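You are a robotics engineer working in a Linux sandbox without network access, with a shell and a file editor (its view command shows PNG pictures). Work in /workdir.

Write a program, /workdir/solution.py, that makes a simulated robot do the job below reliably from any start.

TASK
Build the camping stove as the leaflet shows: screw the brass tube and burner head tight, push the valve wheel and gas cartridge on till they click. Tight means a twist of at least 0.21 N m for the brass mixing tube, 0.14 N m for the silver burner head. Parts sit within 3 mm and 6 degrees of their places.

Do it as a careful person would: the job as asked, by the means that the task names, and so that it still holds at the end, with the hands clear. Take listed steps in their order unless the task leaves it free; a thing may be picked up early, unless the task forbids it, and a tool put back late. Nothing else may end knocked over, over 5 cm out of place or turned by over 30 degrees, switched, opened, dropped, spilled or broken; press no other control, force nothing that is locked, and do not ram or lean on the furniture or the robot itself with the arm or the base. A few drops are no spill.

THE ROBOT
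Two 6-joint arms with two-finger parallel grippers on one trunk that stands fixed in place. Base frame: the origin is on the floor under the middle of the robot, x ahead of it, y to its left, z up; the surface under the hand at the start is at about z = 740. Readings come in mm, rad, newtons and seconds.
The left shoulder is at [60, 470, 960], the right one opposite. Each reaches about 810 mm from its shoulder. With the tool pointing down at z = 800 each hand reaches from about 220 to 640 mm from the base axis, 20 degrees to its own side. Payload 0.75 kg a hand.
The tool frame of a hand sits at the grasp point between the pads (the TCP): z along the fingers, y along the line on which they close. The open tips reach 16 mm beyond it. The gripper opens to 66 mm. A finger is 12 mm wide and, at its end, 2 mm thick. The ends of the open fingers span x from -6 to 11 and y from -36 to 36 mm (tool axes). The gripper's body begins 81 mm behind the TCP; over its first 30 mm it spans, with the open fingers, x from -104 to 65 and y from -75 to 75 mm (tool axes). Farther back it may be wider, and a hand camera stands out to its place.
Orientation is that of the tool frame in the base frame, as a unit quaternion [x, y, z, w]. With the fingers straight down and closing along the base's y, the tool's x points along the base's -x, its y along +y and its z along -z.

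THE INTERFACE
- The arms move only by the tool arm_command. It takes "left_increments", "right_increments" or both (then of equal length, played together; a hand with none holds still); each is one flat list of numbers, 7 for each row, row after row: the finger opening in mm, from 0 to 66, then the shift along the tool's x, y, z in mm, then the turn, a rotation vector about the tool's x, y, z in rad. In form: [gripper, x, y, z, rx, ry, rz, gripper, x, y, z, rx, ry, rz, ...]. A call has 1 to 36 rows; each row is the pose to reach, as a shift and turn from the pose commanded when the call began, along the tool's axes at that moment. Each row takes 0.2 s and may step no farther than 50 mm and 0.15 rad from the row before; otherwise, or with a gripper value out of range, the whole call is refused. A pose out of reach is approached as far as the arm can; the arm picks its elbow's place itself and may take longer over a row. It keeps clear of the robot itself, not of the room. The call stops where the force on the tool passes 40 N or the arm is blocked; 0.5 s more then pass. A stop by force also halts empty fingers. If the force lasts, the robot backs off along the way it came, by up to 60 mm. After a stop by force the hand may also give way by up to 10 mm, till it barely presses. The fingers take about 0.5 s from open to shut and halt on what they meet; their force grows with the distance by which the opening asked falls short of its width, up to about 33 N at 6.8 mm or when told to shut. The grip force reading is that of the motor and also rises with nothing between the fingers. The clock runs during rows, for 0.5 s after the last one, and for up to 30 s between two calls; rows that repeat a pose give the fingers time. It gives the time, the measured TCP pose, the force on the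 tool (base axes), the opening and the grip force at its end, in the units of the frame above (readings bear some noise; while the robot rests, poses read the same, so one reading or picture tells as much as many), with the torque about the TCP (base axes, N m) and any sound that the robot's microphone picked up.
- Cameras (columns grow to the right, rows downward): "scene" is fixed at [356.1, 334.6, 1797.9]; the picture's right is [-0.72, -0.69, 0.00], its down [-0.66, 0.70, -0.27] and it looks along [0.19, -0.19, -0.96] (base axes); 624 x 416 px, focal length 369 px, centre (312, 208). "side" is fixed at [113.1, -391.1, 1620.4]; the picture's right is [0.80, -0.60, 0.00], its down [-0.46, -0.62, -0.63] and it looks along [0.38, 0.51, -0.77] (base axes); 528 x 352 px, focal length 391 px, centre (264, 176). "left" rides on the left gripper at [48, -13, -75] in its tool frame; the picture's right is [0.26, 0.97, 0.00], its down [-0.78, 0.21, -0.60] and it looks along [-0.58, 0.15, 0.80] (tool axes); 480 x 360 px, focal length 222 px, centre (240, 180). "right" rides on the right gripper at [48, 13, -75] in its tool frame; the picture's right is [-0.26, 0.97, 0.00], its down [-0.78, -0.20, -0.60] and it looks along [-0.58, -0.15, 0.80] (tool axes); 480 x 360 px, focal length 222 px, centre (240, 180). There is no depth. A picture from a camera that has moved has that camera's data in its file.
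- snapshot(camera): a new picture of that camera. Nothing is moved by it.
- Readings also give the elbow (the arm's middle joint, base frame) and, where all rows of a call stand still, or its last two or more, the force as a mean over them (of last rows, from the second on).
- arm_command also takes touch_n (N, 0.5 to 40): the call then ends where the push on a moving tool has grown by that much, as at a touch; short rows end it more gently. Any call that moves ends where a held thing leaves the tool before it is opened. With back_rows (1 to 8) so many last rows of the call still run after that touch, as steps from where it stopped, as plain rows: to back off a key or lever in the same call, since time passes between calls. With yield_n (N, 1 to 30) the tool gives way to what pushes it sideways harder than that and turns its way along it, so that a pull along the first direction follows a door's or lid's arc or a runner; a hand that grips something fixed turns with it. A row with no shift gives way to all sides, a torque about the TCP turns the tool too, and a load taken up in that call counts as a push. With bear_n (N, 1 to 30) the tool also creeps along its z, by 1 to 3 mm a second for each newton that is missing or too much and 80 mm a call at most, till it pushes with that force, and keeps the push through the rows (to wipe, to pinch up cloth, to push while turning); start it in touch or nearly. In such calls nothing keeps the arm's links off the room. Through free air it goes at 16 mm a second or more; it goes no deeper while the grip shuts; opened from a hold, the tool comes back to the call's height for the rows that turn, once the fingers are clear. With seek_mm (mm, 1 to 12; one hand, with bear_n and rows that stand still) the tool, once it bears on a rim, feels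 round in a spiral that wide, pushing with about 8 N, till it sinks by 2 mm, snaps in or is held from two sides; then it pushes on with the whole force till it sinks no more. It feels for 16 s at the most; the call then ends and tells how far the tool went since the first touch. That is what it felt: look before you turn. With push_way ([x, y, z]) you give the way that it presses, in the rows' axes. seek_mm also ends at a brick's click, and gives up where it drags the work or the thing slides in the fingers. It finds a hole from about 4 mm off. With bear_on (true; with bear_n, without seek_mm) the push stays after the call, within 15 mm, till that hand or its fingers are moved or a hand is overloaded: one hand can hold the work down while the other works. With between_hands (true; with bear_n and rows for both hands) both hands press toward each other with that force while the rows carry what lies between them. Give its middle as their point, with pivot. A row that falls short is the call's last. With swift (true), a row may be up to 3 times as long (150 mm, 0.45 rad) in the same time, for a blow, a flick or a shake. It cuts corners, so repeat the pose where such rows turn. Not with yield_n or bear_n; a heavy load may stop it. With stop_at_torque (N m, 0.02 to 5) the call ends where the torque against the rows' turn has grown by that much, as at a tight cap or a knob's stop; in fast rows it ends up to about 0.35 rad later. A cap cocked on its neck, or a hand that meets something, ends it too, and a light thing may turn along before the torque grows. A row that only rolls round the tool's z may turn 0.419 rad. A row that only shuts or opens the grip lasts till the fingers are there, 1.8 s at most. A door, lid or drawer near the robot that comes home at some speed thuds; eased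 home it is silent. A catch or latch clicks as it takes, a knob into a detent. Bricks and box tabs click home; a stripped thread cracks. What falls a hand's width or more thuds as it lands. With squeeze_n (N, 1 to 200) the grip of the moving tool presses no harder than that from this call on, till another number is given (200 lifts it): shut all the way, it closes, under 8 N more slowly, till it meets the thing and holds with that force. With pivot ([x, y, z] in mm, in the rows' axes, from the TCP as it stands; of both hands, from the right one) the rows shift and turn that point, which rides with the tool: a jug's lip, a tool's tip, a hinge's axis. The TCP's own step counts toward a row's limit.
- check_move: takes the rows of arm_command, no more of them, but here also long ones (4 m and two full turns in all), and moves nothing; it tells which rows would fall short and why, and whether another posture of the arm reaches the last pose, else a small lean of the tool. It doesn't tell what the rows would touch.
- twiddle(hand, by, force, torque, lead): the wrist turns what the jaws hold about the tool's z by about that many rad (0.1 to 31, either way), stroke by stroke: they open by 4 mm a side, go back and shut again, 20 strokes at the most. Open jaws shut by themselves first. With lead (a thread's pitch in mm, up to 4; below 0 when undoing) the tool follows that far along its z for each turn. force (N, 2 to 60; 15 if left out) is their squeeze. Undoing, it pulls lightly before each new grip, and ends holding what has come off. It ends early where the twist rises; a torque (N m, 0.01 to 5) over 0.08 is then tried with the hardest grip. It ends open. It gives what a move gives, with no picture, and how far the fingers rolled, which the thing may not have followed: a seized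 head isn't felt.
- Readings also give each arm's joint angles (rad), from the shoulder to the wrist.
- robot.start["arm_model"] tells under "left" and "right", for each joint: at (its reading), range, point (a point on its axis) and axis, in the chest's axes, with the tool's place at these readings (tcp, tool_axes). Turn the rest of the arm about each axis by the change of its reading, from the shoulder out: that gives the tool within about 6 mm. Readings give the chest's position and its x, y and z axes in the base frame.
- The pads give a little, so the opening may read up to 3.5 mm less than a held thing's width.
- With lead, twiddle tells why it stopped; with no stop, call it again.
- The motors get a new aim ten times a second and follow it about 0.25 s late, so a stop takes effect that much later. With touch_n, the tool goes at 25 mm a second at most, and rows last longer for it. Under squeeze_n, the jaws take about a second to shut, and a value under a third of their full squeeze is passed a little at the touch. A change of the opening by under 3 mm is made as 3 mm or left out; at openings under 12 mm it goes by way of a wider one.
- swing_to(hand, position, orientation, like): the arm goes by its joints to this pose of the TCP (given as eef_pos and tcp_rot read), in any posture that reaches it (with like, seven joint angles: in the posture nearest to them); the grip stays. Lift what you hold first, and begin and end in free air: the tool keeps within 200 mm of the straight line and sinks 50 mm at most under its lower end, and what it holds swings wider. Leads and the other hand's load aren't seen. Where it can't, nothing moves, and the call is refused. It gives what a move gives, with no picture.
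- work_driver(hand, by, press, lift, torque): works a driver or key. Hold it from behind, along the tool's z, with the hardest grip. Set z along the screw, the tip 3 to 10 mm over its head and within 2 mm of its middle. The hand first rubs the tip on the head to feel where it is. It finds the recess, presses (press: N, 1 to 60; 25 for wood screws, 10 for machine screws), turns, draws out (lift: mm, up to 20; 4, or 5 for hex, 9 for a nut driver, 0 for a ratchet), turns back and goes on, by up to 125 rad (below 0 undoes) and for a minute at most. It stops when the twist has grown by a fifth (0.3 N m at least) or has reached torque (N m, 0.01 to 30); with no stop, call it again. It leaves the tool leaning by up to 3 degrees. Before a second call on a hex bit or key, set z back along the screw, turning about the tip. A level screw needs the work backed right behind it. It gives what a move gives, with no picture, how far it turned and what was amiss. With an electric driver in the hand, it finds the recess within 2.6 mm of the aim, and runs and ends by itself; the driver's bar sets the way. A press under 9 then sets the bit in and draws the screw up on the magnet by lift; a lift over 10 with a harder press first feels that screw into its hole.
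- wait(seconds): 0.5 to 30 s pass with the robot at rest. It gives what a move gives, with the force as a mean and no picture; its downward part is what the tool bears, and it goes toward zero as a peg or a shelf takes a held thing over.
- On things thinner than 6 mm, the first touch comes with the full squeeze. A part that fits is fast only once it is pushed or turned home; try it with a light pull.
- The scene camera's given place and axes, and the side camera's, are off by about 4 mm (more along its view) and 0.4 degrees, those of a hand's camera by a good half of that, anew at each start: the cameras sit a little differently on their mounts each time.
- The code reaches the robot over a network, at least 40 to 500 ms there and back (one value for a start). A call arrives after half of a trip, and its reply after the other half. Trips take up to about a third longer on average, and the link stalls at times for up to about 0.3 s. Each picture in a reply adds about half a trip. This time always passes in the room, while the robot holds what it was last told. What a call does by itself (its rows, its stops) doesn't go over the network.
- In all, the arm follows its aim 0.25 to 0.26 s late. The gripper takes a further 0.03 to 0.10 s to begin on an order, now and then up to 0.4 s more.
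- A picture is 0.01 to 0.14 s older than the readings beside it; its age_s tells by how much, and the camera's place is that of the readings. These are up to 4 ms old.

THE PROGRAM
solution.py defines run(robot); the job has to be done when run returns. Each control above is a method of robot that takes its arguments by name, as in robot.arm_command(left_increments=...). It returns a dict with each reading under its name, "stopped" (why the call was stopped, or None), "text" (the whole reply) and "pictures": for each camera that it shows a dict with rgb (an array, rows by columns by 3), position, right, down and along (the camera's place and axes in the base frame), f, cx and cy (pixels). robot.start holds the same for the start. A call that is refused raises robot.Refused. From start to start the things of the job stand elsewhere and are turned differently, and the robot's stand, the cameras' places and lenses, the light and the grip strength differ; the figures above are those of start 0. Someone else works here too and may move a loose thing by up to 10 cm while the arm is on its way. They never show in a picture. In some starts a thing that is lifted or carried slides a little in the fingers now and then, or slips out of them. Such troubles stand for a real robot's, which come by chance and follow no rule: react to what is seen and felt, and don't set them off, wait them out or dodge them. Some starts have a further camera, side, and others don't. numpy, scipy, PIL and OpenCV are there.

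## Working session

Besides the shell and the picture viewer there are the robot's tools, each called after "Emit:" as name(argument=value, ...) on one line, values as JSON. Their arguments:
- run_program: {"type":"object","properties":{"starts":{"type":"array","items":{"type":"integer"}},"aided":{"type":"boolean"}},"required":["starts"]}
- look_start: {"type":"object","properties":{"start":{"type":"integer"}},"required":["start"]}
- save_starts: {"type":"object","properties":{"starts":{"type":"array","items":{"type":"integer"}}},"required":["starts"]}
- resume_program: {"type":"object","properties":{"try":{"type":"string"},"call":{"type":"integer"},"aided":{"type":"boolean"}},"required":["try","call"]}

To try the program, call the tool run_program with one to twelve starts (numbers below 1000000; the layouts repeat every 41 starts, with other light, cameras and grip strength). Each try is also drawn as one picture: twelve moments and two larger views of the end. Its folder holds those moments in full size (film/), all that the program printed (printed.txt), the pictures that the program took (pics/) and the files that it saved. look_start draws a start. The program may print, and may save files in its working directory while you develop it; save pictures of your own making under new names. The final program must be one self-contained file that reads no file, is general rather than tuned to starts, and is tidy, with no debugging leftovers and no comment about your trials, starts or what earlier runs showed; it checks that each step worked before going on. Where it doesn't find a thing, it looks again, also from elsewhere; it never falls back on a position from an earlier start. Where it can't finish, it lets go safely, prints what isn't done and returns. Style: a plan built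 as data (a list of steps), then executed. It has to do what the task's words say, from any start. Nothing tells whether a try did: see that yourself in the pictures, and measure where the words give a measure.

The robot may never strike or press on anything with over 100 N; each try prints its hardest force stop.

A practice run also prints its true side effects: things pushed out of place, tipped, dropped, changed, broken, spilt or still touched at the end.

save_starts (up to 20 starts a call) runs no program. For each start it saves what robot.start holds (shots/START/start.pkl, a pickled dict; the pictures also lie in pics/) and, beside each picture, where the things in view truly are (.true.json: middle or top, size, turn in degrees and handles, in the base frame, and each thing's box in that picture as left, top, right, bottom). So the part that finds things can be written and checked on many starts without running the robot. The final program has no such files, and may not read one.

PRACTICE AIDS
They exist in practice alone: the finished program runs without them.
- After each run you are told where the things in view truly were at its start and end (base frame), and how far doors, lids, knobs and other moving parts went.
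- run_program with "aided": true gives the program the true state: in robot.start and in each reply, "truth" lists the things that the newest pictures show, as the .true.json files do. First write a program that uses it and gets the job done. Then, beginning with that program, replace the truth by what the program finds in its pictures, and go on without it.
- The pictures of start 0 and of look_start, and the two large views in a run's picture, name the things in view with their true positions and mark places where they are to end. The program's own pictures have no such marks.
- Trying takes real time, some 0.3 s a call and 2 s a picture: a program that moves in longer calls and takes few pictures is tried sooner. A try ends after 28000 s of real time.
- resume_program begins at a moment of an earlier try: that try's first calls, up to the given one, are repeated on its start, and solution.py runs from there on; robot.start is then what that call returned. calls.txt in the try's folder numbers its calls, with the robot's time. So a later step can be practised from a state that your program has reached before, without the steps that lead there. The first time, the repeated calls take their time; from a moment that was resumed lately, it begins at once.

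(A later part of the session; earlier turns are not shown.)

```bash
cd /workdir && cat src/i_skill.py
```

```text
# ---------------------------------------------------------------- taking and carrying
class Carrier:
    """Takes parts, passes them on and sets them down."""

    def __init__(self, robot):
        self.robot, self.bench = robot, Bench(robot)
        self.things, self.planner, self.finder = self.bench.things, Planner(self.bench), Finder(self.bench)

    def hover(self, arm, T, near=None):
        q = arm.solve(T, near)
        if q is None:
            raise Trouble(f"the {arm.side} hand can't reach that far")
        self.bench.travel(arm, q)

    def pick(self, thing, way):
        """Takes a part in the planned way: from where it stands, or from the other hand."""
        arm, bench, sort, giver = way.arm, self.bench, SORTS[thing.shape], thing.holder
        if giver is arm:
            return
        thing.relabel(way.turn)
        if not giver:
            bench.park(bench.other(arm))
        arm.opening = sort.opening
        self.hover(arm, thing.T @ way.grasp @ shift(z=-45), way.q)
        for back in (12, 0) if sort.flat else (20, 8, 0):
            picture = bench.look(arm)
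            # A plate shows only its edge from here; the fingers will set it straight.
            if not sort.flat and not bench.measure(arm, picture, thing, sort.doubt, least=0.35):
                thing.lose()
                raise Trouble(f"the {thing.name} isn't where it was")
            arm.glide(thing.T @ way.grasp @ shift(z=-back), pace=0.5)
        arm.settle(thing.T @ way.grasp)
        arm.grip(0)
        NOTE("pick", arm.side, thing.name, "gap", arm.gap, "off", gap(thing.T @ way.grasp, arm.tool()) * [1, 1, 1, 57, 57, 57])
        arm.least_gap = max(0.25, sort.width - 4.5)
        if not arm.least_gap < arm.gap < sort.width + 2:
            if not giver:
                thing.lose()
            raise Trouble(f"the fingers shut to {arm.gap:.0f} mm on the {thing.name}")
        self.take(arm, thing)
        if giver:
            self.withdraw(giver, sort.opening)
            bench.park(giver)
        else:
            arm.glide(pose(LIFT) @ arm.tool(), pace=0.4, free=False)

    def take(self, arm, thing):
        """Notes that the hand holds a part, which the fingers have centred and set straight."""
        rest = inv(arm.tool()) @ thing.T
        held = put(inv(rest), PADS) * [SORTS[thing.shape].flat, 0, 1]
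        at = put(rest, held) * [1, 0, 1]
        rest = pose(R=rot(np.cross(rest[:3, 1] * np.sign(rest[1, 1]), EY))) @ rest
        rest[:3, 3] += at - put(rest, held)
        thing.bearer, thing.rest, arm.held = arm, rest, thing
        thing.cov = self.in_hand(thing, 0.6, 0.8)

    def in_hand(self, thing, slide, swing):
        """The doubt about a held part that may slide (mm) and swing (degrees) between the pads."""
        return carried(spread(slide, 0.2, slide, 0.3, swing, 0.3), pose(-PADS) @ thing.rest)

    def check_hold(self, arm, picture):
        """Sees how the held part sits in the fingers: about as it did, or slid."""
        thing = arm.held
        near, far = (self.bench.fit(arm, picture, thing, cov=thing.cov + self.in_hand(thing, *doubt))
                     for doubt in ((1.2, 2.5), (4, 7)))
        TRACE("near", arm, near)
        TRACE("far", arm, far)
        fit = far if far.support > near.support + 0.07 else near
        if fit.support > 0.33:
            thing.rest, thing.cov = thing.rest @ nudge(fit.x), fit.cov

    def withdraw(self, arm, opening):
        """Opens the hand and backs it away."""
        arm.held = None
        arm.relax()
        arm.grip(opening)
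        arm.glide(arm.tool() @ shift(z=-45), partly=True, pace=0.5, free=False)

    def let_go(self, thing, bearer, cov, T):
        arm = thing.holder
        thing.lay(bearer, cov, T)
        self.withdraw(arm, SORTS[thing.shape].opening)

    def set_down(self, thing, way):
        """Stands the held part on the board."""
        arm = way.arm
        self.hover(arm, pose(LIFT) @ way.T @ inv(thing.rest), way.q)
        self.check_hold(arm, self.bench.look(arm))
        arm.glide(shift(z=5) @ way.T @ inv(thing.rest), pace=0.5)
        for depth in (3, 6, 9):
            arm.glide(shift(z=-depth) @ way.T @ inv(thing.rest), pace=0.25, free=False)
            if thing.T[2, 3] - way.T[2, 3] > 2 - depth:
                break
        NOTE("set down", thing.name, gap(way.T, thing.T))
        self.let_go(thing, None, spread(2, 2, 0.2, 0.2, 0.2, 2), pose([*thing.T[:2, 3], way.T[2, 3]], way.T[:3, :3]))

    def pass_on(self, thing, giving, taking):
        """Hands a part from one hand to the other."""
        self.hover(giving.arm, giving.T @ inv(thing.rest), giving.q)
        self.check_hold(giving.arm, self.bench.look(giving.arm))
        self.pick(thing, taking)

    def fetch(self, thing, seat):
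        """Gets a part into a hand that can bring it to its seat; gives the way to hold it there."""
        planner, flat = self.planner, SORTS[thing.shape].flat
        if thing.lost or not (flat or thing.holder):
            self.finder.locate(thing)
        sets = planner.options(thing, seat.T, seat.out)
        for patience in (3, np.inf):
            takes = planner.takes(thing)
            held = planner.options(thing, seat.T, seat.out, planner.present(thing)) if thing.holder else sets
            if not takes or not sets:
                break
            cost, take, way = planner.direct(takes, held)
            if cost > patience + sum(min(way.cost for way in ways.values()) for ways in (takes, sets)):
                relay, first, stop = (planner.meeting if flat else planner.halt)(thing, takes, sets)
                NOTE("relay", relay, "direct", cost)
                if relay + 1 < cost:
                    self.pick(thing, first)
                    if flat:
                        self.pass_on(thing, *stop)
                    else:
                        self.set_down(thing, stop)
                    continue
            if take:
                NOTE("direct", cost, "stretch", way.arm.chain.stretch(way.arm.chain.tool(way.q)), "tilt", np.arccos(-way.grasp[2, 2]) / DEG)
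                self.pick(thing, take)
                return way
        raise Trouble(f"no hand can bring the {thing.name} to its place")


# ---------------------------------------------------------------- fitting parts together
NESTED = spread(0.7, 0.7, 0.4, 0.15, 0.15, 0.5)


class Seat:
    """Where a part belongs on its bearer. It meets the rim that high (mm along z), and is inside below that.

    coaxing lists the moves that lead it over the rim: to a depth (with a turn), or with a force.
    """

    def __init__(self, bearer, rest, rim, inside, coaxing):
        self.bearer, self.rest, self.rim, self.inside, self.coaxing = bearer, rest, rim, inside, coaxing
        self.lift = LIFT * (1 - self.T[2, 2])
        self.out = self.T[:3, 2] * (rim + 8) + self.lift

    @property
    def T(self):
        return self.bearer.T @ self.rest


class Fitter(Carrier):
    """Leads parts into their seats and brings them home."""

    def sight(self, arm, seat):
        """Looks where the stove is; gives the picture."""
        bench = self.bench
        picture = bench.look(arm)
        bench.measure(arm, picture, self.things["body"], NESTED, least=0.4)
        if seat.bearer.shape is DISH:
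            bench.measure(arm, picture, seat.bearer, spread(0.2, 0.2, 0.1, 0.1, 0.1, 0.5), least=0.4)
        return picture

    def toward(self, thing, seat, aim, height, angle=0.0, **options):
        """Brings the held part to a spot beside its seat's axis; gives where it is then."""
        thing.holder.glide(seat.T @ shift(*aim, height) @ turn(EZ, angle) @ inv(thing.rest), partly=True, **options)
        NOTE("  toward", aim, height, "->", gap(seat.T, thing.T) * [1, 1, 1, 57, 57, 57], thing.holder.reading("wrist_force"))
        return gap(seat.T, thing.T)[:3]

    def push(self, thing, seat, force, extra=(0, 0, 0)):
        """Pushes the held part along its seat's axis with a force; gives where it is then."""
        arm, at = thing.holder, gap(seat.T, thing.T)
        q = arm.solve(seat.T @ shift(*at[:2] / 2, at[2] - 1) @ inv(thing.rest), arm.q)
        arm.bear(arm.q if q is None else q, extra - force * seat.T[:3, 2], thing.rest[:3, 3])
        NOTE("  push", force, "->", gap(seat.T, thing.T) * [1, 1, 1, 57, 57, 57], arm.reading("wrist_force"))
        return gap(seat.T, thing.T)[:3]

    def insert(self, thing, way, seat):
        """Leads the held part into its seat. Where it stands on the rim, the next likeliest spot is tried."""
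        arm = way.arm
        thing.relabel(inv(way.turn))
        spots = np.mgrid[-4:4.1:0.25, -4:4.1:0.25].reshape(2, -1).T
        odds, aim = (1 + (spots ** 2).sum(1) / 1.5) ** -2, np.zeros(2)
        self.hover(arm, pose(seat.lift) @ seat.T @ shift(z=seat.rim + 16) @ inv(thing.rest), way.q)
        for _ in range(8):
            self.check_hold(arm, self.sight(arm, seat))
            self.toward(thing, seat, aim, seat.rim + 8, pace=0.4)
            self.toward(thing, seat, aim, seat.rim + 4, pace=0.3)
            self.check_hold(arm, self.sight(arm, seat))
            arm.settle(seat.T @ shift(*aim, seat.rim + 3), thing.rest, slack=(0.5, 0.5, 1.5))
            for kind, amount, angle in seat.coaxing:
                if kind == "depth":
                    at = self.toward(thing, seat, aim, seat.rim - amount, angle, pace=0.2, free=False)
                else:
                    at = self.push(thing, seat, amount)
                if at[2] < seat.inside:
                    return
            odds = odds * (1 - 0.8 * np.exp(-(((spots - at[:2]) ** 2).sum(1) / 1.5) ** 2))
            aim = spots[cv2.GaussianBlur(odds.reshape(33, 33), (0, 0), 3).argmax()]
            arm.relax()
            self.toward(thing, seat, aim, seat.rim + 14, pace=0.4, free=False)
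        raise Trouble(f"the {thing.name} doesn't go into its seat")

    def lay_in(self, thing, seat):
        """Lets a part down to the floor of its seat."""
        arm = thing.holder
        if arm:
            self.push(thing, seat, 5)
            self.let_go(thing, seat.bearer, SORTS[thing.shape].doubt, seat.T)
            self.bench.measure(arm, self.sight(arm, seat), thing, least=0.4)
            NOTE("seated", gap(seat.T, thing.T) * [1, 1, 1, 57, 57, 57])

    def screw_on(self, thing, seat, thread, twist, least):
        """Stands a part on its thread and screws it down, if possible to twist, and at least to least (N m)."""
        if thing.holder:
            self.push(thing, seat, 5)
            self.let_go(thing, seat.bearer, spread(0.3, 0.3, 1, 0.3, 0.3, 0.01), seat.T @ shift(z=thread))
        reached = self.screw(thing, seat, twist)
        NOTE("most", reached)
        if reached < least:
            raise Trouble(f"the {thing.name} has only come to {reached:.2f} N m")
        thing.lay(seat.bearer, FIRM, seat.T)

    def swing(self, arm, axis, tool, start, end, **options):
        """Takes the tool round the z axis of a frame, between two angles from its pose tool."""
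        q, path = arm.q, []
        for angle in np.linspace(start, end, int(abs(end - start) / 0.05) + 2)[1:]:
            q = arm.solve(axis @ turn(EZ, angle) @ inv(axis) @ tool, q)
            if q is None:
                break
            path.append(q)
        if path:
            arm.follow(path, **options)

    def twist(self, arm):
        """The twist that the hand puts on an upright part: the torque on its last joint, less the friction."""
        along = arm.chain.tool(arm.q)[:3, 2]
        torques = [arm.reading("moment") @ along]
        while abs(np.mean(torques)) > 0.15 + 0.025 * len(torques) and len(torques) < 6:
            arm.note(self.robot.wait(seconds=0.5))
            torques.append(arm.reading("moment") @ along)
        return (np.mean(torques) * np.sign(along[2]) - 0.04) / abs(along[2])

    def screw(self, thing, seat, goal):
        """Turns a part that stands on its thread, stroke by stroke, till the twist is goal; gives the most that it was."""
        sort, bench = SORTS[thing.shape], self.bench
        _, way, span = self.planner.stroke(thing)
        if way is None:
            raise Trouble(f"no hand can turn the {thing.name}")
        arm, most, spent = way.arm, 0.0, 0.0
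        NOTE("stroke", arm.side, span, "tilt", np.arccos(-way.grasp[2, 2]) / DEG, way.q)
        bench.park(bench.other(arm))
        arm.opening = sort.opening
        self.hover(arm, way.T @ way.grasp @ shift(z=-15), way.q)
        for _ in range(int(45 / span)):
            if not bench.measure(arm, self.sight(arm, seat), thing, spread(0.2, 0.2, 1, 0.3, 0.3, 0.01), least=0.33):
                thing.lose()
                raise Trouble(f"the {thing.name} isn't on its thread")
            height, axis = gap(seat.T, thing.T)[2], pose(thing.T[:3, 3])
            tool = axis @ way.turn @ way.grasp
            arm.glide(tool, pace=0.4)
            arm.settle(tool)
            arm.grip(0)
            angle = twist = 0.0
            while angle < span and most < goal:
                step = min(1.0 if height > 3 else 0.15 if twist > 0.09 else 0.35, span - angle + 1e-6)
                self.swing(arm, axis, shift(z=-3 if height > 1.5 else -1) @ tool, -angle, -angle - step, pace=0.6, free=False)
                angle, twist = angle + step, self.twist(arm)
                NOTE("   turn", angle, "h", height, "twist", twist, "lag", (arm.aim - arm.q - arm.lag[:, 0])[5] * 1e3, gap(axis @ turn(EZ, -angle) @ inv(axis) @ tool, arm.tool())[:3], arm.reading("wrist_force"))
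                spent += step * (twist > 0.12)
                if height < 2.8 or spent > 1.5:
                    most = max(most, twist)
            arm.relax()
            arm.grip(sort.opening)
            if most >= goal or spent > 3:
                break
            self.swing(arm, axis, shift(z=1) @ tool, -angle, 0)
        self.withdraw(arm, sort.opening)
        return most

    def click_on(self, thing, seat):
        """Leaves the wheel on its stem and pushes on its top with shut fingers till it snaps home.

        The stove gives way till its gas socket rests on the board, and is eased back afterward.
        """
        if thing.holder:
            self.toward(thing, seat, (0, 0), -1, pace=0.2, free=False)
            self.let_go(thing, seat.bearer, FIRM, seat.T)
        if self.bench.snapped():
            return
        way = min(self.planner.options(thing, thing.T, 0 * LIFT).values(), key=lambda way: way.cost, default=None)
        if way is None:
            raise Trouble(f"no hand can push the {thing.name}")
        arm, R, hinge = way.arm, (way.T @ way.grasp)[:3, :3], seat.bearer.T @ shift(0, -50, 4)
        tip = np.array([3.2 - np.clip(30 * R[2, 0], -5.7, 5.7), 0, 17])

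        def touching(lean, depth):
            top = put(hinge @ turn(EX, lean * DEG) @ inv(hinge) @ thing.T, (0, 0, 16.85 - depth))
            return pose(top - R @ tip, R)

        self.bench.park(self.bench.other(arm))
        arm.opening = SORTS[thing.shape].opening
        self.hover(arm, touching(0, -25), way.q)
        if not self.bench.measure(arm, self.sight(arm, seat), thing, spread(0.5, 0.5, 1.5, 0.5, 0.5, 0.01), least=0.3):
            thing.lose()
            raise Trouble(f"the {thing.name} isn't on its stem")
        arm.grip(0)
        arm.glide(touching(0, -5), pace=0.4)
        arm.settle(touching(0, -5))
        with suppress(Stopped):
            for lean in (0, 3, 6, 9):
                arm.glide(touching(lean, 2), pace=0.2, free=False)
            q = arm.q
            for force in range(12, 40, 3):
                if not self.bench.snapped():
                    arm.bear(q, rot(EX * 5 * DEG) @ -EZ * force, tip)
                    NOTE("  thumb", force, gap(arm.tool(q), arm.tool())[:3], arm.reading("wrist_force"))
        arm.relax()
        for lean, depth in ((6, -1), (3, -1), (0, -1), (0, -30)):
            arm.glide(touching(lean, depth), pace=0.2 if depth > -5 else 0.5, free=False)
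        if not self.bench.snapped():
            raise Trouble(f"the {thing.name} doesn't click")
        thing.lay(seat.bearer, FIRM, seat.T)

    def plug_in(self, thing, seat):
        """Pushes the held cartridge till it snaps home, bearing down a little lest the stove tip."""
        if thing.holder:
            with suppress(Stopped):
                for force in range(8, 39, 2):
                    if not self.bench.snapped():
                        self.push(thing, seat, force, -EZ * (2 + force / 6))
            if not self.bench.snapped():
                raise Trouble(f"the {thing.name} doesn't click")
            self.let_go(thing, seat.bearer, FIRM, seat.T)
```

```bash
cd /workdir && cat src/e15.py; grep -E "RESULT|TROUBLE" runs/031*/notes.txt | cut -c1-220 | head -60
```

```text
def hop(W,thing,seat,arm):
    spots=np.mgrid[-5:5.1:0.25,-5:5.1:0.25].reshape(2,-1).T
    odds=(1+((spots/[1.5,1.0])**2).sum(1)/1.5)**-2; aim=np.zeros(2); drift=np.zeros(2); top=seat.rim; tol=np.array([1.6,1.2])
    for n in range(14):
        arm.settle(seat.T@shift(*(aim-drift),top+2.5),thing.rest,slack=(0.6,0.4,1.2))
        first=gap(seat.T,thing.T)[:3]; NOTE('  settled',first)
        at=touch=W.toward(thing,seat,aim-drift,top-5,pace=.2,free=False)
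        if at[2]>seat.inside: at=W.toward(thing,seat,aim-drift,top-9,pace=.2,free=False)
        if at[2]>seat.inside and (n==0 or at[2]<top-.8): at=W.push(thing,seat,7)
        if at[2]<seat.inside: return n+1
        top=np.clip(touch[2],seat.rim-3,seat.rim+3); c=touch[:2]-.3*(touch[:2]-first[:2]); drift=(drift+.5*(c-aim)).clip(-2,2)
        odds=odds*(1-.85*np.exp(-(((spots-c)/tol)**4).sum(1)))
        aim=spots[cv2.GaussianBlur(odds.reshape(41,41),(0,0),3.5).argmax()]
        W.toward(thing,seat,touch[:2],top+5,pace=.4,free=False)
        if n%4==3: W.check_hold(arm,W.sight(arm,seat))
    return 0
def seek(W,thing,seat,arm,force):
    arm.settle(seat.T@shift(0,0,seat.rim+2.5),thing.rest,slack=(0.6,0.4,1.2))
    at=W.toward(thing,seat,np.zeros(2),seat.rim-3,pace=.2,free=False)
    if at[2]<seat.inside: return -1
    way=-(inv(arm.tool(arm.q))@seat.T)[:3,2]; rows=[0.,0,0,0,0,0,0]*5
    r=W.robot.arm_command(**{f'{arm.side}_increments':rows},bear_n=force,seek_mm=5,push_way=[float(v) for v in way]); arm.note(r)
    at=gap(seat.T,thing.T); NOTE('  sought',at*[1,1,1,57,57,57],arm.reading('wrist_force'),'gap',arm.gap)
    r=W.robot.arm_command(**{f'{arm.side}_increments':[float(v) for k in range(1,7) for v in(0,*(way*k*2),0,0,0)]},touch_n=1.0); arm.note(r)
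    NOTE('  touched',gap(seat.T,thing.T)*[1,1,1,57,57,57],arm.reading('wrist_force'),r['stopped'])
    arm.aim=arm.q if r['stopped'] else arm.q+arm.lag[:,0]; arm.way=np.zeros(6)
    return int(at[2]<seat.inside)
def main(robot):
    W=Builder(robot); W.prepare(); W.attempt(lambda:W.carry_out(PLAN[0]),PLAN[0]); rng=np.random.default_rng(int(W.bench.left.board[0,3]))
    for step in (PLAN[4],PLAN[8],PLAN[9]):
        thing=W.things[step.part]; seat=Seat(W.things[step.bearer],*step.seat); NOTE('STEP',step.part); true=seat.rest
        try:
            way=W.fetch(thing,seat); arm=way.arm; thing.relabel(inv(way.turn))
            W.hover(arm,seat.T@shift(z=seat.rim+16)@inv(thing.rest),way.q)
            for k in range(7):
                if k%2==0: off=rng.choice([-1,1],2)*[rng.uniform(0,3.5),rng.uniform(1.2,2.6)]*(k<6)
                seat.rest=true@shift(*off); W.check_hold(arm,W.sight(arm,seat)); before=thing.rest
                W.toward(thing,seat,np.zeros(2),seat.rim+5,pace=.4); t=now()
                res=hop(W,thing,seat,arm) if k%2==0 else seek(W,thing,seat,arm,5)
                at=gap(seat.bearer.T@true,thing.T)[:3]; t=now()-t
                if k==6: break
                arm.relax(); seat.rest=true; W.toward(thing,seat,at[:2]/2,seat.rim+16,pace=.4,free=False); W.check_hold(arm,W.sight(arm,seat))
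                NOTE('RESULT',step.part,'hop' if k%2==0 else 'seek',off,res,t,'at',at,'slid',(gap(before,thing.rest)*[1,1,1,57,57,57])[[0,2,4]])
            W.lay_in(thing,seat)
        except Trouble as e: NOTE('TROUBLE',e); W.back_off(step); W.clear_away()
runs/031_start17/notes.txt:[289] RESULT pot arm 1 hop [-1.57 -1.37] 1 4.5 at [-0.59 -0.37  2.38] slid [-0.07  0.23 -0.14]
runs/031_start17/notes.txt:[323] RESULT pot arm 1 seek [-1.57 -1.37] 1 26.4 at [ 3.53 -0.59  0.54] slid [-3.07  0.5   2.98]
runs/031_start17/notes.txt:[361] RESULT pot arm 1 hop [3.41 1.32] 3 30.8 at [0.38 1.2  3.41] slid [ 0.19  0.17 -0.41]
runs/031_start17/notes.txt:[384] RESULT pot arm 1 seek [3.41 1.32] 1 15.0 at [-0.51 -0.09  1.59] slid [ 0.32  0.34 -0.54]
runs/031_start17/notes.txt:[399] RESULT pot arm 1 hop [-2.79 -1.76] 1 8.4 at [-1.26 -0.31  5.03] slid [-0.11  0.24 -0.01]
runs/031_start17/notes.txt:[423] RESULT pot arm 1 seek [-2.79 -1.76] 1 16.5 at [1.44 0.99 2.82] slid [-0.42  0.05  0.41]
runs/031_start17/notes.txt:[477] RESULT petal 2 hop [-1.12  1.54] 1 5.0 at [-0.    0.43  0.83] slid [ 0.23  0.11 -0.48]
runs/031_start17/notes.txt:[506] RESULT petal 2 seek [-1.12  1.54] 1 21.9 at [ 2.98  1.8  -0.57] slid [-0.26  0.16  0.34]
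runs/031_start17/notes.txt:[521] RESULT petal 2 hop [-1.18  2.33] 1 6.5 at [-0.4  -0.3   5.06] slid [-0.2   0.21  0.14]
runs/031_start17/notes.txt:[554] RESULT petal 2 seek [-1.18  2.33] 1 26.1 at [ 3.27 -0.18  0.01] slid [-0.68  0.    0.97]
runs/031_start17/notes.txt:[568] RESULT petal 2 hop [-0.62 -2.29] 1 6.7 at [-0.11 -0.33  3.42] slid [-0.26  0.06  0.29]
runs/031_start17/notes.txt:[600] RESULT petal 2 seek [-0.62 -2.29] 0 24.9 at [ 6.07 -1.73  9.34] slid [ 0.08 -0.36  0.09]
runs/031_start17/notes.txt:[742] RESULT petal 3 hop [-2.22  1.91] 8 91.5 at [-4.13  0.47  1.4 ] slid [ 1.67  3.92 -0.92]
runs/031_start17/notes.txt:[775] RESULT petal 3 seek [-2.22  1.91] 1 25.0 at [-3.94  0.19  4.81] slid [ 0.95 -1.06 -0.15]
runs/031_start17/notes.txt:[791] RESULT petal 3 hop [1.32 1.89] 1 8.0 at [-1.51  0.74  3.78] slid [-0.02  0.51  0.76]
runs/031_start17/notes.txt:[813] RESULT petal 3 seek [1.32 1.89] 1 15.1 at [-0.91  0.31  4.74] slid [-0.97  0.05  0.92]
runs/031_start17/notes.txt:[839] RESULT petal 3 hop [3.39 1.7 ] 2 18.1 at [2.49 1.71 2.82] slid [ 1.7   0.67 -1.59]
runs/031_start17/notes.txt:[872] RESULT petal 3 seek [3.39 1.7 ] 1 25.1 at [3.84 0.17 3.64] slid [ 0.61  0.34 -0.74]
runs/031_start18/notes.txt:[236] RESULT pot arm 1 hop [-0.75  1.5 ] 1 5.6 at [0.08 0.9  3.78] slid [-0.03 -0.12  0.03]
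runs/031_start18/notes.txt:[261] RESULT pot arm 1 seek [-0.75  1.5 ] 1 18.1 at [ 3.53  0.69 -0.81] slid [-1.56  0.51  2.07]
runs/031_start18/notes.txt:[275] RESULT pot arm 1 hop [ 1.64 -2.17] 1 6.6 at [-0.41 -0.24  5.92] slid [ 0.13 -0.01 -0.16]
runs/031_start18/notes.txt:[293] RESULT pot arm 1 seek [ 1.64 -2.17] 1 11.1 at [ 1.89 -1.86 -0.21] slid [-0.14  0.08  0.14]
runs/031_start18/notes.txt:[339] RESULT pot arm 1 hop [2.3  2.56] 5 39.5 at [0.41 0.61 2.77] slid [-0.45 -0.15  0.71]
runs/031_start18/notes.txt:[359] RESULT pot arm 1 seek [2.3  2.56] 1 12.3 at [ 1.25 -1.37 -0.26] slid [ 0.56  0.18 -0.65]
runs/031_start18/notes.txt:[416] RESULT petal 2 hop [-0.68 -2.35] 1 8.7 at [ 0.37 -0.4   1.55] slid [ 0.35 -0.24 -0.28]
runs/031_start18/notes.txt:[446] RESULT petal 2 seek [-0.68 -2.35] 1 22.8 at [ 5.97 -1.25 -1.5 ] slid [-1.   -0.25  1.37]
runs/031_start18/notes.txt:[461] RESULT petal 2 hop [-2.09 -2.41] 1 8.0 at [-2.07 -4.9   0.38] slid [ 0.08 -0.56  0.13]
runs/031_start18/notes.txt:[478] RESULT petal 2 seek [-2.09 -2.41] 1 9.9 at [ 0.07 -4.89 -1.95] slid [ 0.11  0.06 -0.09]
runs/031_start18/notes.txt:[615] RESULT petal 2 hop [-3.35  1.47] 13 129.5 at [-1.17  0.47  4.99] slid [ 1.75  0.19 -2.45]
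runs/031_start18/notes.txt:[646] RESULT petal 2 seek [-3.35  1.47] 1 23.7 at [ 5.11  0.31 -0.38] slid [0.29 0.86 0.28]
runs/031_start18/notes.txt:[807] RESULT petal 3 hop [-0.37  2.43] 1 7.6 at [ 0.15 -0.68  1.14] slid [ 0.5  -0.08 -0.49]
runs/031_start18/notes.txt:[832] RESULT petal 3 seek [-0.37  2.43] 1 17.6 at [ 0.92 -0.67 -2.04] slid [-0.26 -0.07  0.31]
runs/031_start18/notes.txt:[943] RESULT petal 3 hop [-3.29 -2.21] 11 104.3 at [-1.48 -4.1   5.13] slid [ 4.45  2.87 -4.55]
runs/031_start18/notes.txt:[970] RESULT petal 3 seek [-3.29 -2.21] 1 19.3 at [-4.31  0.47 -2.74] slid [-0.28  0.26 -0.08]
runs/031_start18/notes.txt:[984] RESULT petal 3 hop [-1.18 -1.6 ] 1 6.5 at [-3.11 -2.36  4.34] slid [-0.13  0.4   0.29]
runs/031_start18/notes.txt:[1010] RESULT petal 3 seek [-1.18 -1.6 ] 1 18.4 at [-3.07  0.94 -0.01] slid [-0.24  0.05  0.47]
runs/031_start37/notes.txt:[291] RESULT pot arm 1 hop [ 2.14 -2.57] 2 17.3 at [0.99 0.37 2.29] slid [-1.67  0.2   2.05]
runs/031_start37/notes.txt:[318] RESULT pot arm 1 seek [ 2.14 -2.57] 1 18.8 at [6.18 0.78 0.36] slid [-3.76  1.14  4.87]
runs/031_start37/notes.txt:[333] RESULT pot arm 1 hop [-1.17 -1.42] 1 6.5 at [-0.05  0.07  6.23] slid [-0.8  -0.14  0.6 ]
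runs/031_start37/notes.txt:[363] RESULT pot arm 1 seek [-1.17 -1.42] 1 23.1 at [ 5.33 -1.    0.15] slid [-3.61  0.56  4.84]
runs/031_start37/notes.txt:[381] RESULT pot arm 1 hop [ 1.26 -2.38] 1 9.9 at [-1.33  0.59  1.54] slid [ 0.89  0.83 -1.  ]
runs/031_start37/notes.txt:[410] RESULT pot arm 1 seek [ 1.26 -2.38] 1 21.2 at [-0.55 -0.64  0.3 ] slid [ 0.15  0.29 -0.26]
runs/031_start37/notes.txt:[478] RESULT petal 2 hop [-0.07 -1.34] 2 19.1 at [-0.32 -0.    5.17] slid [ 0.55  0.36 -0.27]
runs/031_start37/notes.txt:[501] RESULT petal 2 seek [-0.07 -1.34] 1 15.8 at [-4.84 -5.48  1.55] slid [-0.35 -0.15  0.4 ]
runs/031_start37/notes.txt:[537] RESULT petal 2 hop [ 3.44 -1.37] 3 28.9 at [ 0.91 -0.7  -0.37] slid [-0.01  0.27  0.11]
runs/031_start37/notes.txt:[569] RESULT petal 2 seek [ 3.44 -1.37] 0 24.8 at [-2.47 -0.81  4.35] slid [ 0.27  0.04 -0.4 ]
runs/031_start37/notes.txt:[587] RESULT petal 2 hop [-3.31 -1.33] 1 10.4 at [-1.47  0.11  3.46] slid [ 0.6   0.59 -0.84]
runs/031_start37/notes.txt:[621] RESULT petal 2 seek [-3.31 -1.33] 1 26.5 at [ 4.54 -1.05  0.39] slid [-1.25  0.05  1.6 ]
runs/031_start37/notes.txt:[749] RESULT petal 3 hop [-2.78 -2.11] 8 83.8 at [-6.25 -4.3   1.34] slid [-11.5    4.23  19.09]
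runs/031_start37/notes.txt:[788] RESULT petal 3 seek [-2.78 -2.11] 0 25.3 at [-1.29 -0.47  6.57] slid [-5.61  2.36  9.2 ]
runs/031_start37/notes.txt:[829] RESULT petal 3 hop [2.36 2.11] 2 23.8 at [1.15 1.   4.81] slid [-0.15  0.04  0.46]
runs/031_start37/notes.txt:[857] RESULT petal 3 seek [2.36 2.11] 1 18.5 at [-0.28 -0.34 -0.34] slid [ 1.04 -0.35 -1.43]
runs/031_start37/notes.txt:[885] RESULT petal 3 hop [3.26 2.35] 2 19.3 at [1.19 1.27 3.77] slid [ 0.52 -0.32 -0.44]
runs/031_start37/notes.txt:[912] RESULT petal 3 seek [3.26 2.35] 1 16.4 at [ 3.13  0.96 -1.97] slid [ 0.63 -0.2  -0.69]
runs/031_start8/notes.txt:[398] RESULT pot arm 1 hop [1.54 1.76] 12 115.9 at [-3.09  0.05  1.35] slid [ 2.03  0.64 -2.24]
runs/031_start8/notes.txt:[430] RESULT pot arm 1 seek [1.54 1.76] 0 24.7 at [ 5.02  0.87 11.78] slid [ 0.38  0.25 -0.49]
runs/031_start8/notes.txt:[517] RESULT pot arm 1 hop [0.49 1.85] 8 80.6 at [-3.13  0.66  3.59] slid [ 1.42  0.36 -1.55]
runs/031_start8/notes.txt:[545] RESULT pot arm 1 seek [0.49 1.85] 0 21.3 at [ 6.22  1.42 12.13] slid [-0.17 -0.11  0.23]
runs/031_start8/notes.txt:[562] RESULT pot arm 1 hop [-3.01  2.4 ] 1 9.4 at [-5.36  1.29  1.06] slid [ 0.45  0.08 -0.45]
runs/031_start8/notes.txt:[577] RESULT pot arm 1 seek [-3.01  2.4 ] 1 7.5 at [0.91 0.38 1.36] slid [-2.19  0.38  2.34]
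```

```bash
cd /workdir && cat src/e_arm.py src/f_bench.py
```

```text
# ---------------------------------------------------------------- one arm
DOWN = pose(R=np.diag([-1.0, 1.0, -1.0]))


class Trouble(Exception):
    """Something went wrong that calls for another attempt."""


class Stopped(Trouble):
    """A move was cut short."""


class Arm:
    """An arm that learns how its readings err and how far its joints lag behind their commands.

    error holds the joints' offsets (6), their give under the arm's weight (2), the shift of the
    board (3), the camera's seat (6), and what is left in the present posture (6).
    """

    LASTING = np.r_[[0.015, 0.02, 0.02, 0.03, 0.035, 0.03], 0.002, 0.004, 8, 8, 6, 1.3, 1.0, 2.5, [0.003] * 3]
    PASSING = np.r_[[0.35] * 3, [0.002] * 3]
    BANDS = np.array([2.7, 14, 5.5, 2.5, 4.5, 3.5]) * 1e-3  # friction holds a joint within these
    SCATTER = np.array([1.1, 1.8, 2.3, 2.2, 3.2, 2.0]) * 1e-3  # and this is how evenly it lands
    STIFFNESS = np.array([80, 265, 227, 10, 37, 10.4])  # N m for each rad by which a joint is held back

    def __init__(self, robot, side):
        self.robot, self.side, self.reply = robot, side, robot.start
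        self.chain = Chain(robot.start, side)
        self.aim = self.q = self.read()
        self.mount = inv(self.chain.tool(self.q)) @ Picture(robot.start["pictures"][side]).given
        self.parking = self.chain.solve(shift(290, 490 * np.sign(self.chain.shoulder[1]), 1040) @ DOWN)
        self.board = np.eye(4)
        self.opening = 66.0
        self.held, self.least_gap = None, 0.0
        self.heard = ""
        self.error = np.zeros(23)
        self.cov = np.diag(np.r_[self.LASTING, self.PASSING] ** 2)
        self.lag = np.c_[np.zeros(6), self.BANDS]
        self.lag_cov = np.array([np.diag([0.007, 0.25 * band]) ** 2 for band in self.BANDS])
        self.way = np.zeros(6)

    def reading(self, name):
        return np.array(self.reply[f"{self.side}_{name}"])

    @property
    def gap(self):
        return float(self.reading("finger_gap"))

    def read(self):
        """The joint angles, refined by the more finely given position."""
        q = self.reading("joint angles")[Chain.USED]
        J, miss = self.chain.jacobian(q)[:3], self.reading("eef_pos") - self.chain.tool(q)[:3, 3]
        return q + J.T @ np.linalg.solve(J @ J.T + 1e4 * np.eye(3), miss)

    # Where the hand truly is, in the board's frame.
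    def offsets(self, q, error):
        return error[:6] + np.r_[0, error[6:8] * self.chain.torques(q), 0, 0, 0]

    def tool(self, q=None, error=None):
        q, error = self.q if q is None else q, self.error if error is None else error
        T = self.chain.tool(q + self.offsets(q, error))
        return inv(self.board) @ shift(*error[8:11]) @ T @ nudge(error[17:])

    def seat(self, error=None):
        return self.mount @ nudge((self.error if error is None else error)[11:17])

    def camera(self, error=None):
        return self.tool(error=error) @ self.seat(error)

    def bearing(self, point):
        """The direction in which a point lies from the shoulder."""
        x, y, _ = point - put(inv(self.board), self.chain.shoulder)
        return np.arctan2(y, x)

    def distance(self, point):
        """How far a point is from the shoulder."""
        return np.linalg.norm(put(self.board, point) - self.chain.shoulder)

    def solve(self, T, near=None):
        """The readings at which the tool has the pose T, or None where the arm can't take it."""
        goal = shift(*-self.error[8:11]) @ self.board @ T @ inv(nudge(self.error[17:]))
        if self.chain.stretch(goal) > 603:
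            return None
        q = self.chain.solve(goal, near)
        q = q - self.offsets(q, self.error)
        inside = (q > self.chain.low + 0.04).all() and (q < self.chain.high - 0.04).all()
        return q if inside and abs(q[4]) > 0.12 else None

    def expect(self):
        """How the board, as the camera sees it, shifts with the errors."""
        here = self.camera()
        steps = 1e-5 * np.eye(23)
        return np.array([gap(inv(here), inv(self.camera(self.error + d))) for d in steps]).T / 1e-5

    def learn(self, fit, J):
        gain = self.cov @ J.T @ fit.stiffness
        self.error = self.error + gain @ fit.x
        self.cov = self.cov - gain @ (fit.prior - fit.cov) @ gain.T

    def unsettle(self, distance):
        """Allows for the board having slid and turned by about so many mm."""
        self.cov[[0, 8, 9], [0, 8, 9]] += (distance * np.array([0.002, 1.2, 1.2])) ** 2

    # Moving.
    def note(self, reply):
        """Takes in new readings."""
        self.reply, before = reply, self.q
        self.q = self.read()
        self.heard += str(reply.get("heard") or "")
        keep = np.r_[np.ones(17), np.full(6, np.exp(-np.abs(self.q - before).sum()))]
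        self.error = self.error * keep
        self.cov = self.cov * np.outer(keep, keep) + np.diag((1 - keep ** 2) * np.r_[self.LASTING, self.PASSING] ** 2)

    def send(self, aims):
        """Commands these joint angles, one row each."""
        for first in range(0, len(aims), 30):
            part, origin = aims[first:first + 30], self.chain.tool(self.aim)
            rows = [float(v) for q in part for v in (self.opening, *gap(origin, self.chain.tool(q)))]
            try:
                self.note(self.robot.arm_command(**{f"{self.side}_increments": rows}))
            except self.robot.Refused as refusal:
                raise Trouble(f"a move of the {self.side} hand was refused: {refusal}") from None
            self.aim = part[-1]
            stopped, short = self.reply["stopped"], "out of reach" in self.reply["text"]
            if stopped or short:
                self.aim = self.q if stopped else self.q + self.lag[:, 0] + self.way * self.lag[:, 1]
                self.way = np.zeros(6)
                self.lag_cov[:, 0, 0] += 0.005 ** 2
            if self.held and (self.gap < self.least_gap or "left the tool" in str(stopped)):
                thing, self.held = self.held, None
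                thing.lose()
                raise Trouble(f"the {thing.name} slipped out of the {self.side} hand")
            if stopped or short:
                raise Stopped(f"the {self.side} hand was stopped: {stopped or 'out of reach'}")

    def follow(self, path, pace=1.0, free=True):
        """Goes through these readings. Each joint's command leads by the lag that is expected."""
        path = np.array([self.q, *path])
        poses = [self.chain.tool(q) for q in path]
        steps = np.array([gap(A, B) for A, B in zip(poses, poses[1:])])
        reach = np.abs(np.diff(path, axis=0))
        cost = np.maximum(np.linalg.norm(steps[:, :3], axis=1) / 30, np.linalg.norm(steps[:, 3:], axis=1) / 0.11)
        cost = np.maximum(cost, np.maximum(reach[:, :3].sum(1) / 0.07, reach[:, 3:].sum(1) / 0.13))
        clock = np.r_[0, np.cumsum(cost / pace)]
        ticks = [clock[-1]]
        for step in np.minimum(1, 0.2 * 1.6 ** np.minimum(np.arange(999), 9)):
            if ticks[0] - step <= 0:
                break
            ticks.insert(0, ticks[0] - step)
        aims, aim, at, moved = [], self.aim, self.q, np.zeros(6, bool)
        for t in ticks:
            q = np.array([np.interp(t, clock, column) for column in path.T])
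            go = np.abs(q - at) > 0.0008
            go |= moved & ((q - at) * self.way > 0)
            self.way = np.where(go, np.sign(q - at), self.way)
            new = np.where(go, q + self.lag[:, 0] + self.way * self.lag[:, 1], aim)
            aims += self.between(aim, new)
            aim, at, moved = new, np.where(go, q, at), moved | go
        travel = reach.sum(0)
        self.send(aims + [aim])
        if free:
            for j in np.flatnonzero(moved):
                h, P = np.array([1, self.way[j]]), self.lag_cov[j]
                P += np.diag([0.003 ** 2 * min(travel.sum(), 2) + 0.0004 ** 2, (0.03 * self.BANDS[j]) ** 2])
                gain = P @ h / (h @ P @ h + (self.SCATTER[j] + 0.01 * min(travel[j], 0.1)) ** 2)
                self.lag[j] += gain * (aim[j] - self.q[j] - h @ self.lag[j])
                P -= np.outer(gain, h @ P)

    def between(self, a, b):
        """Rows from a to b that are short enough."""
        step = gap(self.chain.tool(a), self.chain.tool(b))
        n = int(max(np.linalg.norm(step[:3]) / 47, np.linalg.norm(step[3:]) / 0.14)) + 1
        return [a + (b - a) * (k + 1) / n for k in range(n)]

    def line(self, T, start=None):
        """The readings along a straight way of the tool to T, and whether the arm gets all the way."""
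        q = self.q if start is None else start
        A = self.tool(q)
        step = gap(A, T)
        n = int(max(np.linalg.norm(step[:3]) / 8, np.linalg.norm(step[3:]) / 0.05)) + 1
        path = []
        for k in range(n):
            q = self.solve(A @ nudge(step * (k + 1) / n), q)
            if q is None:
                break
            path.append(q)
        return path, len(path) == n

    def glide(self, T, partly=False, **options):
        """Moves the tool straight to T, or, if partly will do, as far as it gets."""
        path, whole = self.line(T)
        if not (whole or partly):
            raise Trouble(f"the {self.side} hand can't reach that far")
        if path:
            self.follow(path, **options)

    def relax(self):
        """Commands the posture that the arm has come to, so that it no longer presses."""
        aim = self.q + self.lag[:, 0]
        self.send(list(np.linspace(self.aim, aim, int(np.abs(aim - self.aim).max() / 0.03) + 2)[1:]))
        self.way = np.zeros(6)

    def bear(self, q, force, point):
        """Commands the joints so far beyond the posture q that a point of the tool exerts this force."""
        J, lever = self.chain.jacobian(q), self.chain.tool(q)[:3, :3] @ point
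        give = (J[:3].T @ force + J[3:].T @ np.cross(lever, force)) / 1000 / self.STIFFNESS
        aim = q + self.lag[:, 0] + give + give.clip(-self.lag[:, 1], self.lag[:, 1])
        rows = max(3, int(np.abs(aim - self.aim).max() / 0.015))
        self.send([*np.linspace(self.aim, aim, rows + 1)[1:], aim, aim])

    def trim(self, goal, lead, slack):
        """The readings that best bring the frame lead (in the tool) to goal, and the present misfit.

        Each joint that moves adds its scatter, so only those are used that are worth it.
        """
        here = self.tool() @ lead
        miss = gap(here, goal) / slack
        J = np.array([gap(here, self.tool(self.q + d) @ lead) / slack for d in 1e-5 * np.eye(6)]).T / 1e-5
        noise = (J ** 2).sum(0) * self.SCATTER ** 2
        best = miss @ miss, np.zeros(6)
        for used in itertools.product((0, 1), repeat=6):
            A = J * used
            step = np.linalg.solve(A.T @ A + np.eye(6) / 0.05 ** 2, A.T @ miss)
            cost = ((miss - J @ step) ** 2).sum() + 0.6 * noise @ used
            best = min(best, (cost, step), key=lambda pair: pair[0])
        return self.q + best[1], miss @ miss

    def settle(self, goal, lead=np.eye(4), slack=(0.7, 0.7, 0.9), tries=4):
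        """Corrects the posture till the frame lead is about within slack (mm, its own axes) of goal."""
        for _ in range(tries):
            q, misfit = self.trim(goal, lead, np.r_[slack, [0.015] * 3])
            if misfit < 2 or np.abs(q - self.q).max() < 0.0008:
                break
            self.follow([q])
        if np.linalg.norm(gap(self.tool() @ lead, goal)[:3]) > 9:
            raise Trouble(f"the {self.side} hand doesn't get to where it should")

    def grip(self, opening):
        """Opens or shuts the fingers."""
        self.opening = float(opening)
        self.send([self.aim] * 4)


# ---------------------------------------------------------------- the bench
def spread(x, y, z, rx, ry, rz):
    """Covariance of a pose from its standard deviations (mm and degrees)."""
    return np.diag([x, y, z, rx * DEG, ry * DEG, rz * DEG]) ** 2


def carried(cov, T):
    """A pose covariance in the axes of a frame that has the pose T in the former one."""
    R, (x, y, z) = T[:3, :3], T[:3, 3]
    A = block_diag(R.T, R.T)
    A[:3, 3:] = -R.T @ np.array([[0, -z, y], [z, 0, -x], [-y, x, 0]])
    return A @ cov @ A.T


FIRM = spread(0.1, 0.1, 0.1, 0.1, 0.1, 0.1)


class Thing:
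    """A thing with its pose on what bears it: the board, another thing, or a hand."""

    def __init__(self, name, shape, T, landmark=False, lost=False):
        self.name, self.shape, self.landmark = name, shape, landmark
        self.bearer, self.rest, self.cov, self.lost = None, T, FIRM, lost

    @property
    def holder(self):
        return self.bearer if isinstance(self.bearer, Arm) else None

    @property
    def T(self):
        if self.bearer is None:
            return self.rest
        return (self.holder.tool() if self.holder else self.bearer.T) @ self.rest

    def within(self, other):
        """Whether this is the other thing or is borne by it."""
        return self is other or isinstance(self.bearer, Thing) and self.bearer.within(other)

    def lay(self, bearer, cov, T=None):
        T = self.T if T is None else T
        self.bearer, self.rest, self.cov, self.lost = bearer, np.eye(4), cov, False
        self.rest = inv(self.T) @ T

    def lose(self):
        """Notes that the thing has to be looked for; till then it counts as lying under its last place."""
        T = self.T.copy()
        T[2, 3] -= put(T, self.shape.skin)[:, 2].min()
        self.lay(None, spread(5, 5, 1, 1, 1, 5), T)
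        self.lost = True

    def relabel(self, S):
        """Counts the thing as turned by S, which leaves it looking the same."""
        self.rest, self.cov = self.rest @ S, carried(self.cov, S)


class Bench:
    """What is known of the things, and the means to look at them and to keep clear of them."""

    def __init__(self, robot):
        self.robot = robot
        self.arms = self.left, self.right = Arm(robot, "left"), Arm(robot, "right")
        self.things = {}
        self.add("table", TABLE, np.eye(4))
        self.add("leaflet", LEAFLET, np.eye(4))
        self.add("board", BOARD, np.eye(4), landmark=True)
        self.add("body", BODY, np.eye(4), landmark=True)
        self.add("cartridge", CARTRIDGE, shift(115, -141.9, 32.5) @ turn(EX, np.pi / 2))
        for name, shape in (("dish", DISH), ("tube", TUBE), ("head", HEAD), ("wheel", WHEEL)):
            self.add(name, shape, shift(z=-500), lost=True)
        for k, T in enumerate(PETAL_RACKS):
            self.add(f"petal {k + 1}", PETAL, T @ turn(EX, 2.16 * DEG), landmark=True)
        for k, T in enumerate(ARM_RACKS):
            self.add(f"pot arm {k + 1}", POT_ARM, T @ turn(EX, 2.4 * DEG), landmark=True)

    def add(self, name, *args, **options):
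        self.things[name] = Thing(name, *args, **options)

    def other(self, arm):
        return self.left if arm is self.right else self.right

    def shift_board(self, T):
        """Notes where the board lies in the base frame."""
        for arm in self.arms:
            arm.board = pose(T[:3, 3], rot(EZ * rotvec(T)[2]))

    def listen(self):
        for arm in self.arms:
            arm.heard = ""

    def snapped(self):
        """Whether a catch has been heard to take since listen."""
        return any("snap" in arm.heard for arm in self.arms)

    # Looking.
    def picture(self, camera):
        return Picture(self.robot.snapshot(camera=camera)["pictures"][camera])

    def screens(self, arm, without):
        back = inv(arm.camera())
        screens = [(shape(round(a.gap)), back @ a.tool(), 1.5)
                   for shape, a in ((finger_shape, arm), (hand_shape, self.other(arm)))]
        for thing in self.things.values():
            if thing not in without and thing.shape not in (TABLE, LEAFLET):
                doubt = np.sqrt(np.trace(thing.cov[:3, :3]))
                screens.append((thing.shape, back @ thing.T, -0.15 if doubt < 1 else min(doubt, 4)))
        return screens

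    def look(self, arm):
        """Takes a picture with the hand's camera and learns from the landmarks where the hand is."""
        picture = self.picture(arm.side)
        arm.q = arm.chain.solve(picture.given @ inv(arm.mount), arm.q)
        landmarks = [thing for thing in self.things.values() if thing.landmark]
        shape = Shape(2.5)
        for thing in landmarks:
            shape.add(thing.shape, thing.T)
        J = arm.expect()
        blur = carried(spread(0.1, 0.1, 0.2, 0.04, 0.04, 0.04), inv(arm.camera()))
        fit = Fit(picture, shape, inv(arm.camera()), J @ arm.cov @ J.T + blur, self.screens(arm, landmarks))
        fit.search(1200).refine()
        picture.located = fit.support > 0.5 and fit.count > 40 and fit.surprise < 6
        if picture.located:
            arm.learn(fit, J)
        TRACE("look", arm, fit)
        return picture

    def fit(self, arm, picture, thing, T=None, cov=None):
        """Fits a thing, with all that it bears, to the hand's picture, near where it is expected."""
        T, cov = thing.T if T is None else T, thing.cov if cov is None else cov
        parts = [part for part in self.things.values() if part.within(thing)]
        shape = Shape(thing.shape.step)
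        for part in parts:
            shape.add(part.shape, inv(thing.T) @ part.T)
        fit = Fit(picture, shape, inv(arm.camera()) @ T, cov, self.screens(arm, parts))
        return fit.search().refine()

    def measure(self, arm, picture, thing, doubt=0, least=0.55):
        """Corrects a thing's pose from the hand's picture; tells whether it was there."""
        fit = self.fit(arm, picture, thing, cov=thing.cov + doubt)
        TRACE(thing.name, arm, fit)
        if fit.support < least or fit.count < 15:
            return False
        thing.rest, thing.cov = thing.rest @ nudge(fit.x), fit.cov
        return True

    # Keeping clear.
    def clearance(self, arm, q, opening=None, load=None, ignore=(), limit=30.0):
        """The least distance from the arm, and from a load (shape, pose in the tool), to other things."""
        T = arm.tool(q)
        bodies = [(hand_shape(round(arm.opening if opening is None else opening)), T)]
        if load:
            bodies.append((load[0], T @ load[1]))
        others = [(thing.shape, thing.T) for thing in self.things.values()
                  if thing not in ignore and thing.bearer is not arm]
        other = self.other(arm)
        if other not in ignore:
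            others.append((hand_shape(round(other.gap), 25), other.tool()))
        frames = [inv(arm.board) @ F for F in arm.chain.frames(q)]
        links = np.linspace(frames[2][:3, 3], frames[4][:3, 3], 16)
        for shape, S in others:
            for body, B in bodies:
                limit = apart(body, B, shape, S, limit)
            limit = min(limit, shape.distance(put(inv(S), links), limit + 32) - 32)
        return limit

    def clear(self, arm, a, b, margin):
        """Whether the straight way between two postures keeps the margin, or gains it from its ends."""
        load = arm.held and (arm.held.shape, arm.held.rest)
        length = np.abs(b - a) @ [650, 650, 500, 250, 250, 110]
        ends = [self.clearance(arm, q, load=load, limit=margin) for q in (a, b)]
        done = 0.0
        while done < length:
            wanted = min(margin, ends[0] - 2 + 0.05 * done, ends[1] - 2 + 0.05 * (length - done))
            room = self.clearance(arm, a + (b - a) * done / length, load=load, limit=margin + 60)
            if room < wanted:
                return False
            done += max(12, 1.5 * (room - wanted))
        return True

    def route(self, arm, goal, margin=20):
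        """A way through free air to a posture: straight, or by way of raised postures at either end."""
        rng = np.random.default_rng(2)
        lifts = [np.array([0, -k * share, k * (share - 1), 0, k, 0]) for k in (0.12, 0.3, 0.5) for share in (1, 1.6)]
        pairs = sorted(itertools.product([np.zeros(6)] + lifts, repeat=2), key=lambda pair: np.abs(pair).sum())
        pairs += [[lifts[rng.integers(6)] + rng.normal(0, [0.1, 0.15, 0.2, 0.2, 0.3, 0.2]) for _ in "ab"] for _ in range(60)]

        @lru_cache(None)
        def clear(a, b):
            return a == b or self.clear(arm, np.array(a), np.array(b), margin)

        for up, down in pairs:
            way = [q + lift for q, lift in ((arm.q, up), (goal, down)) if lift.any()]
            stops = [tuple(q) for q in (arm.q, *way, goal)]
            if all(arm.chain.easy(q) for q in way) and all(clear(a, b) for a, b in zip(stops, stops[1:])):
                return [*way, goal]
        raise Trouble(f"there is no free way for the {arm.side} hand")

    def travel(self, arm, goal):
        arm.follow(self.route(arm, goal))

    def park(self, arm):
        """Takes a hand up and out to its own side, where it hides nothing from the fixed cameras."""
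        if np.abs(arm.parking - arm.q).max() > 0.1:
            self.travel(arm, arm.parking)

    def viewpoint(self, arm, point, heading, tilt, distance, row=100):
        """The posture in which the camera sees a point from that far, or None."""
        R = rot(EZ * heading) @ rot(EY * -tilt) @ np.diag([-1.0, 1.0, -1.0])
        offset = put(arm.seat(), unit([0, (row - 180) / 222, 1]) * distance)
        q = arm.solve(pose(np.asarray(point) - R @ offset, R))
        load = arm.held and (arm.held.shape, arm.held.rest)
        return q if q is not None and self.clearance(arm, q, load=load) > 15 else None
```

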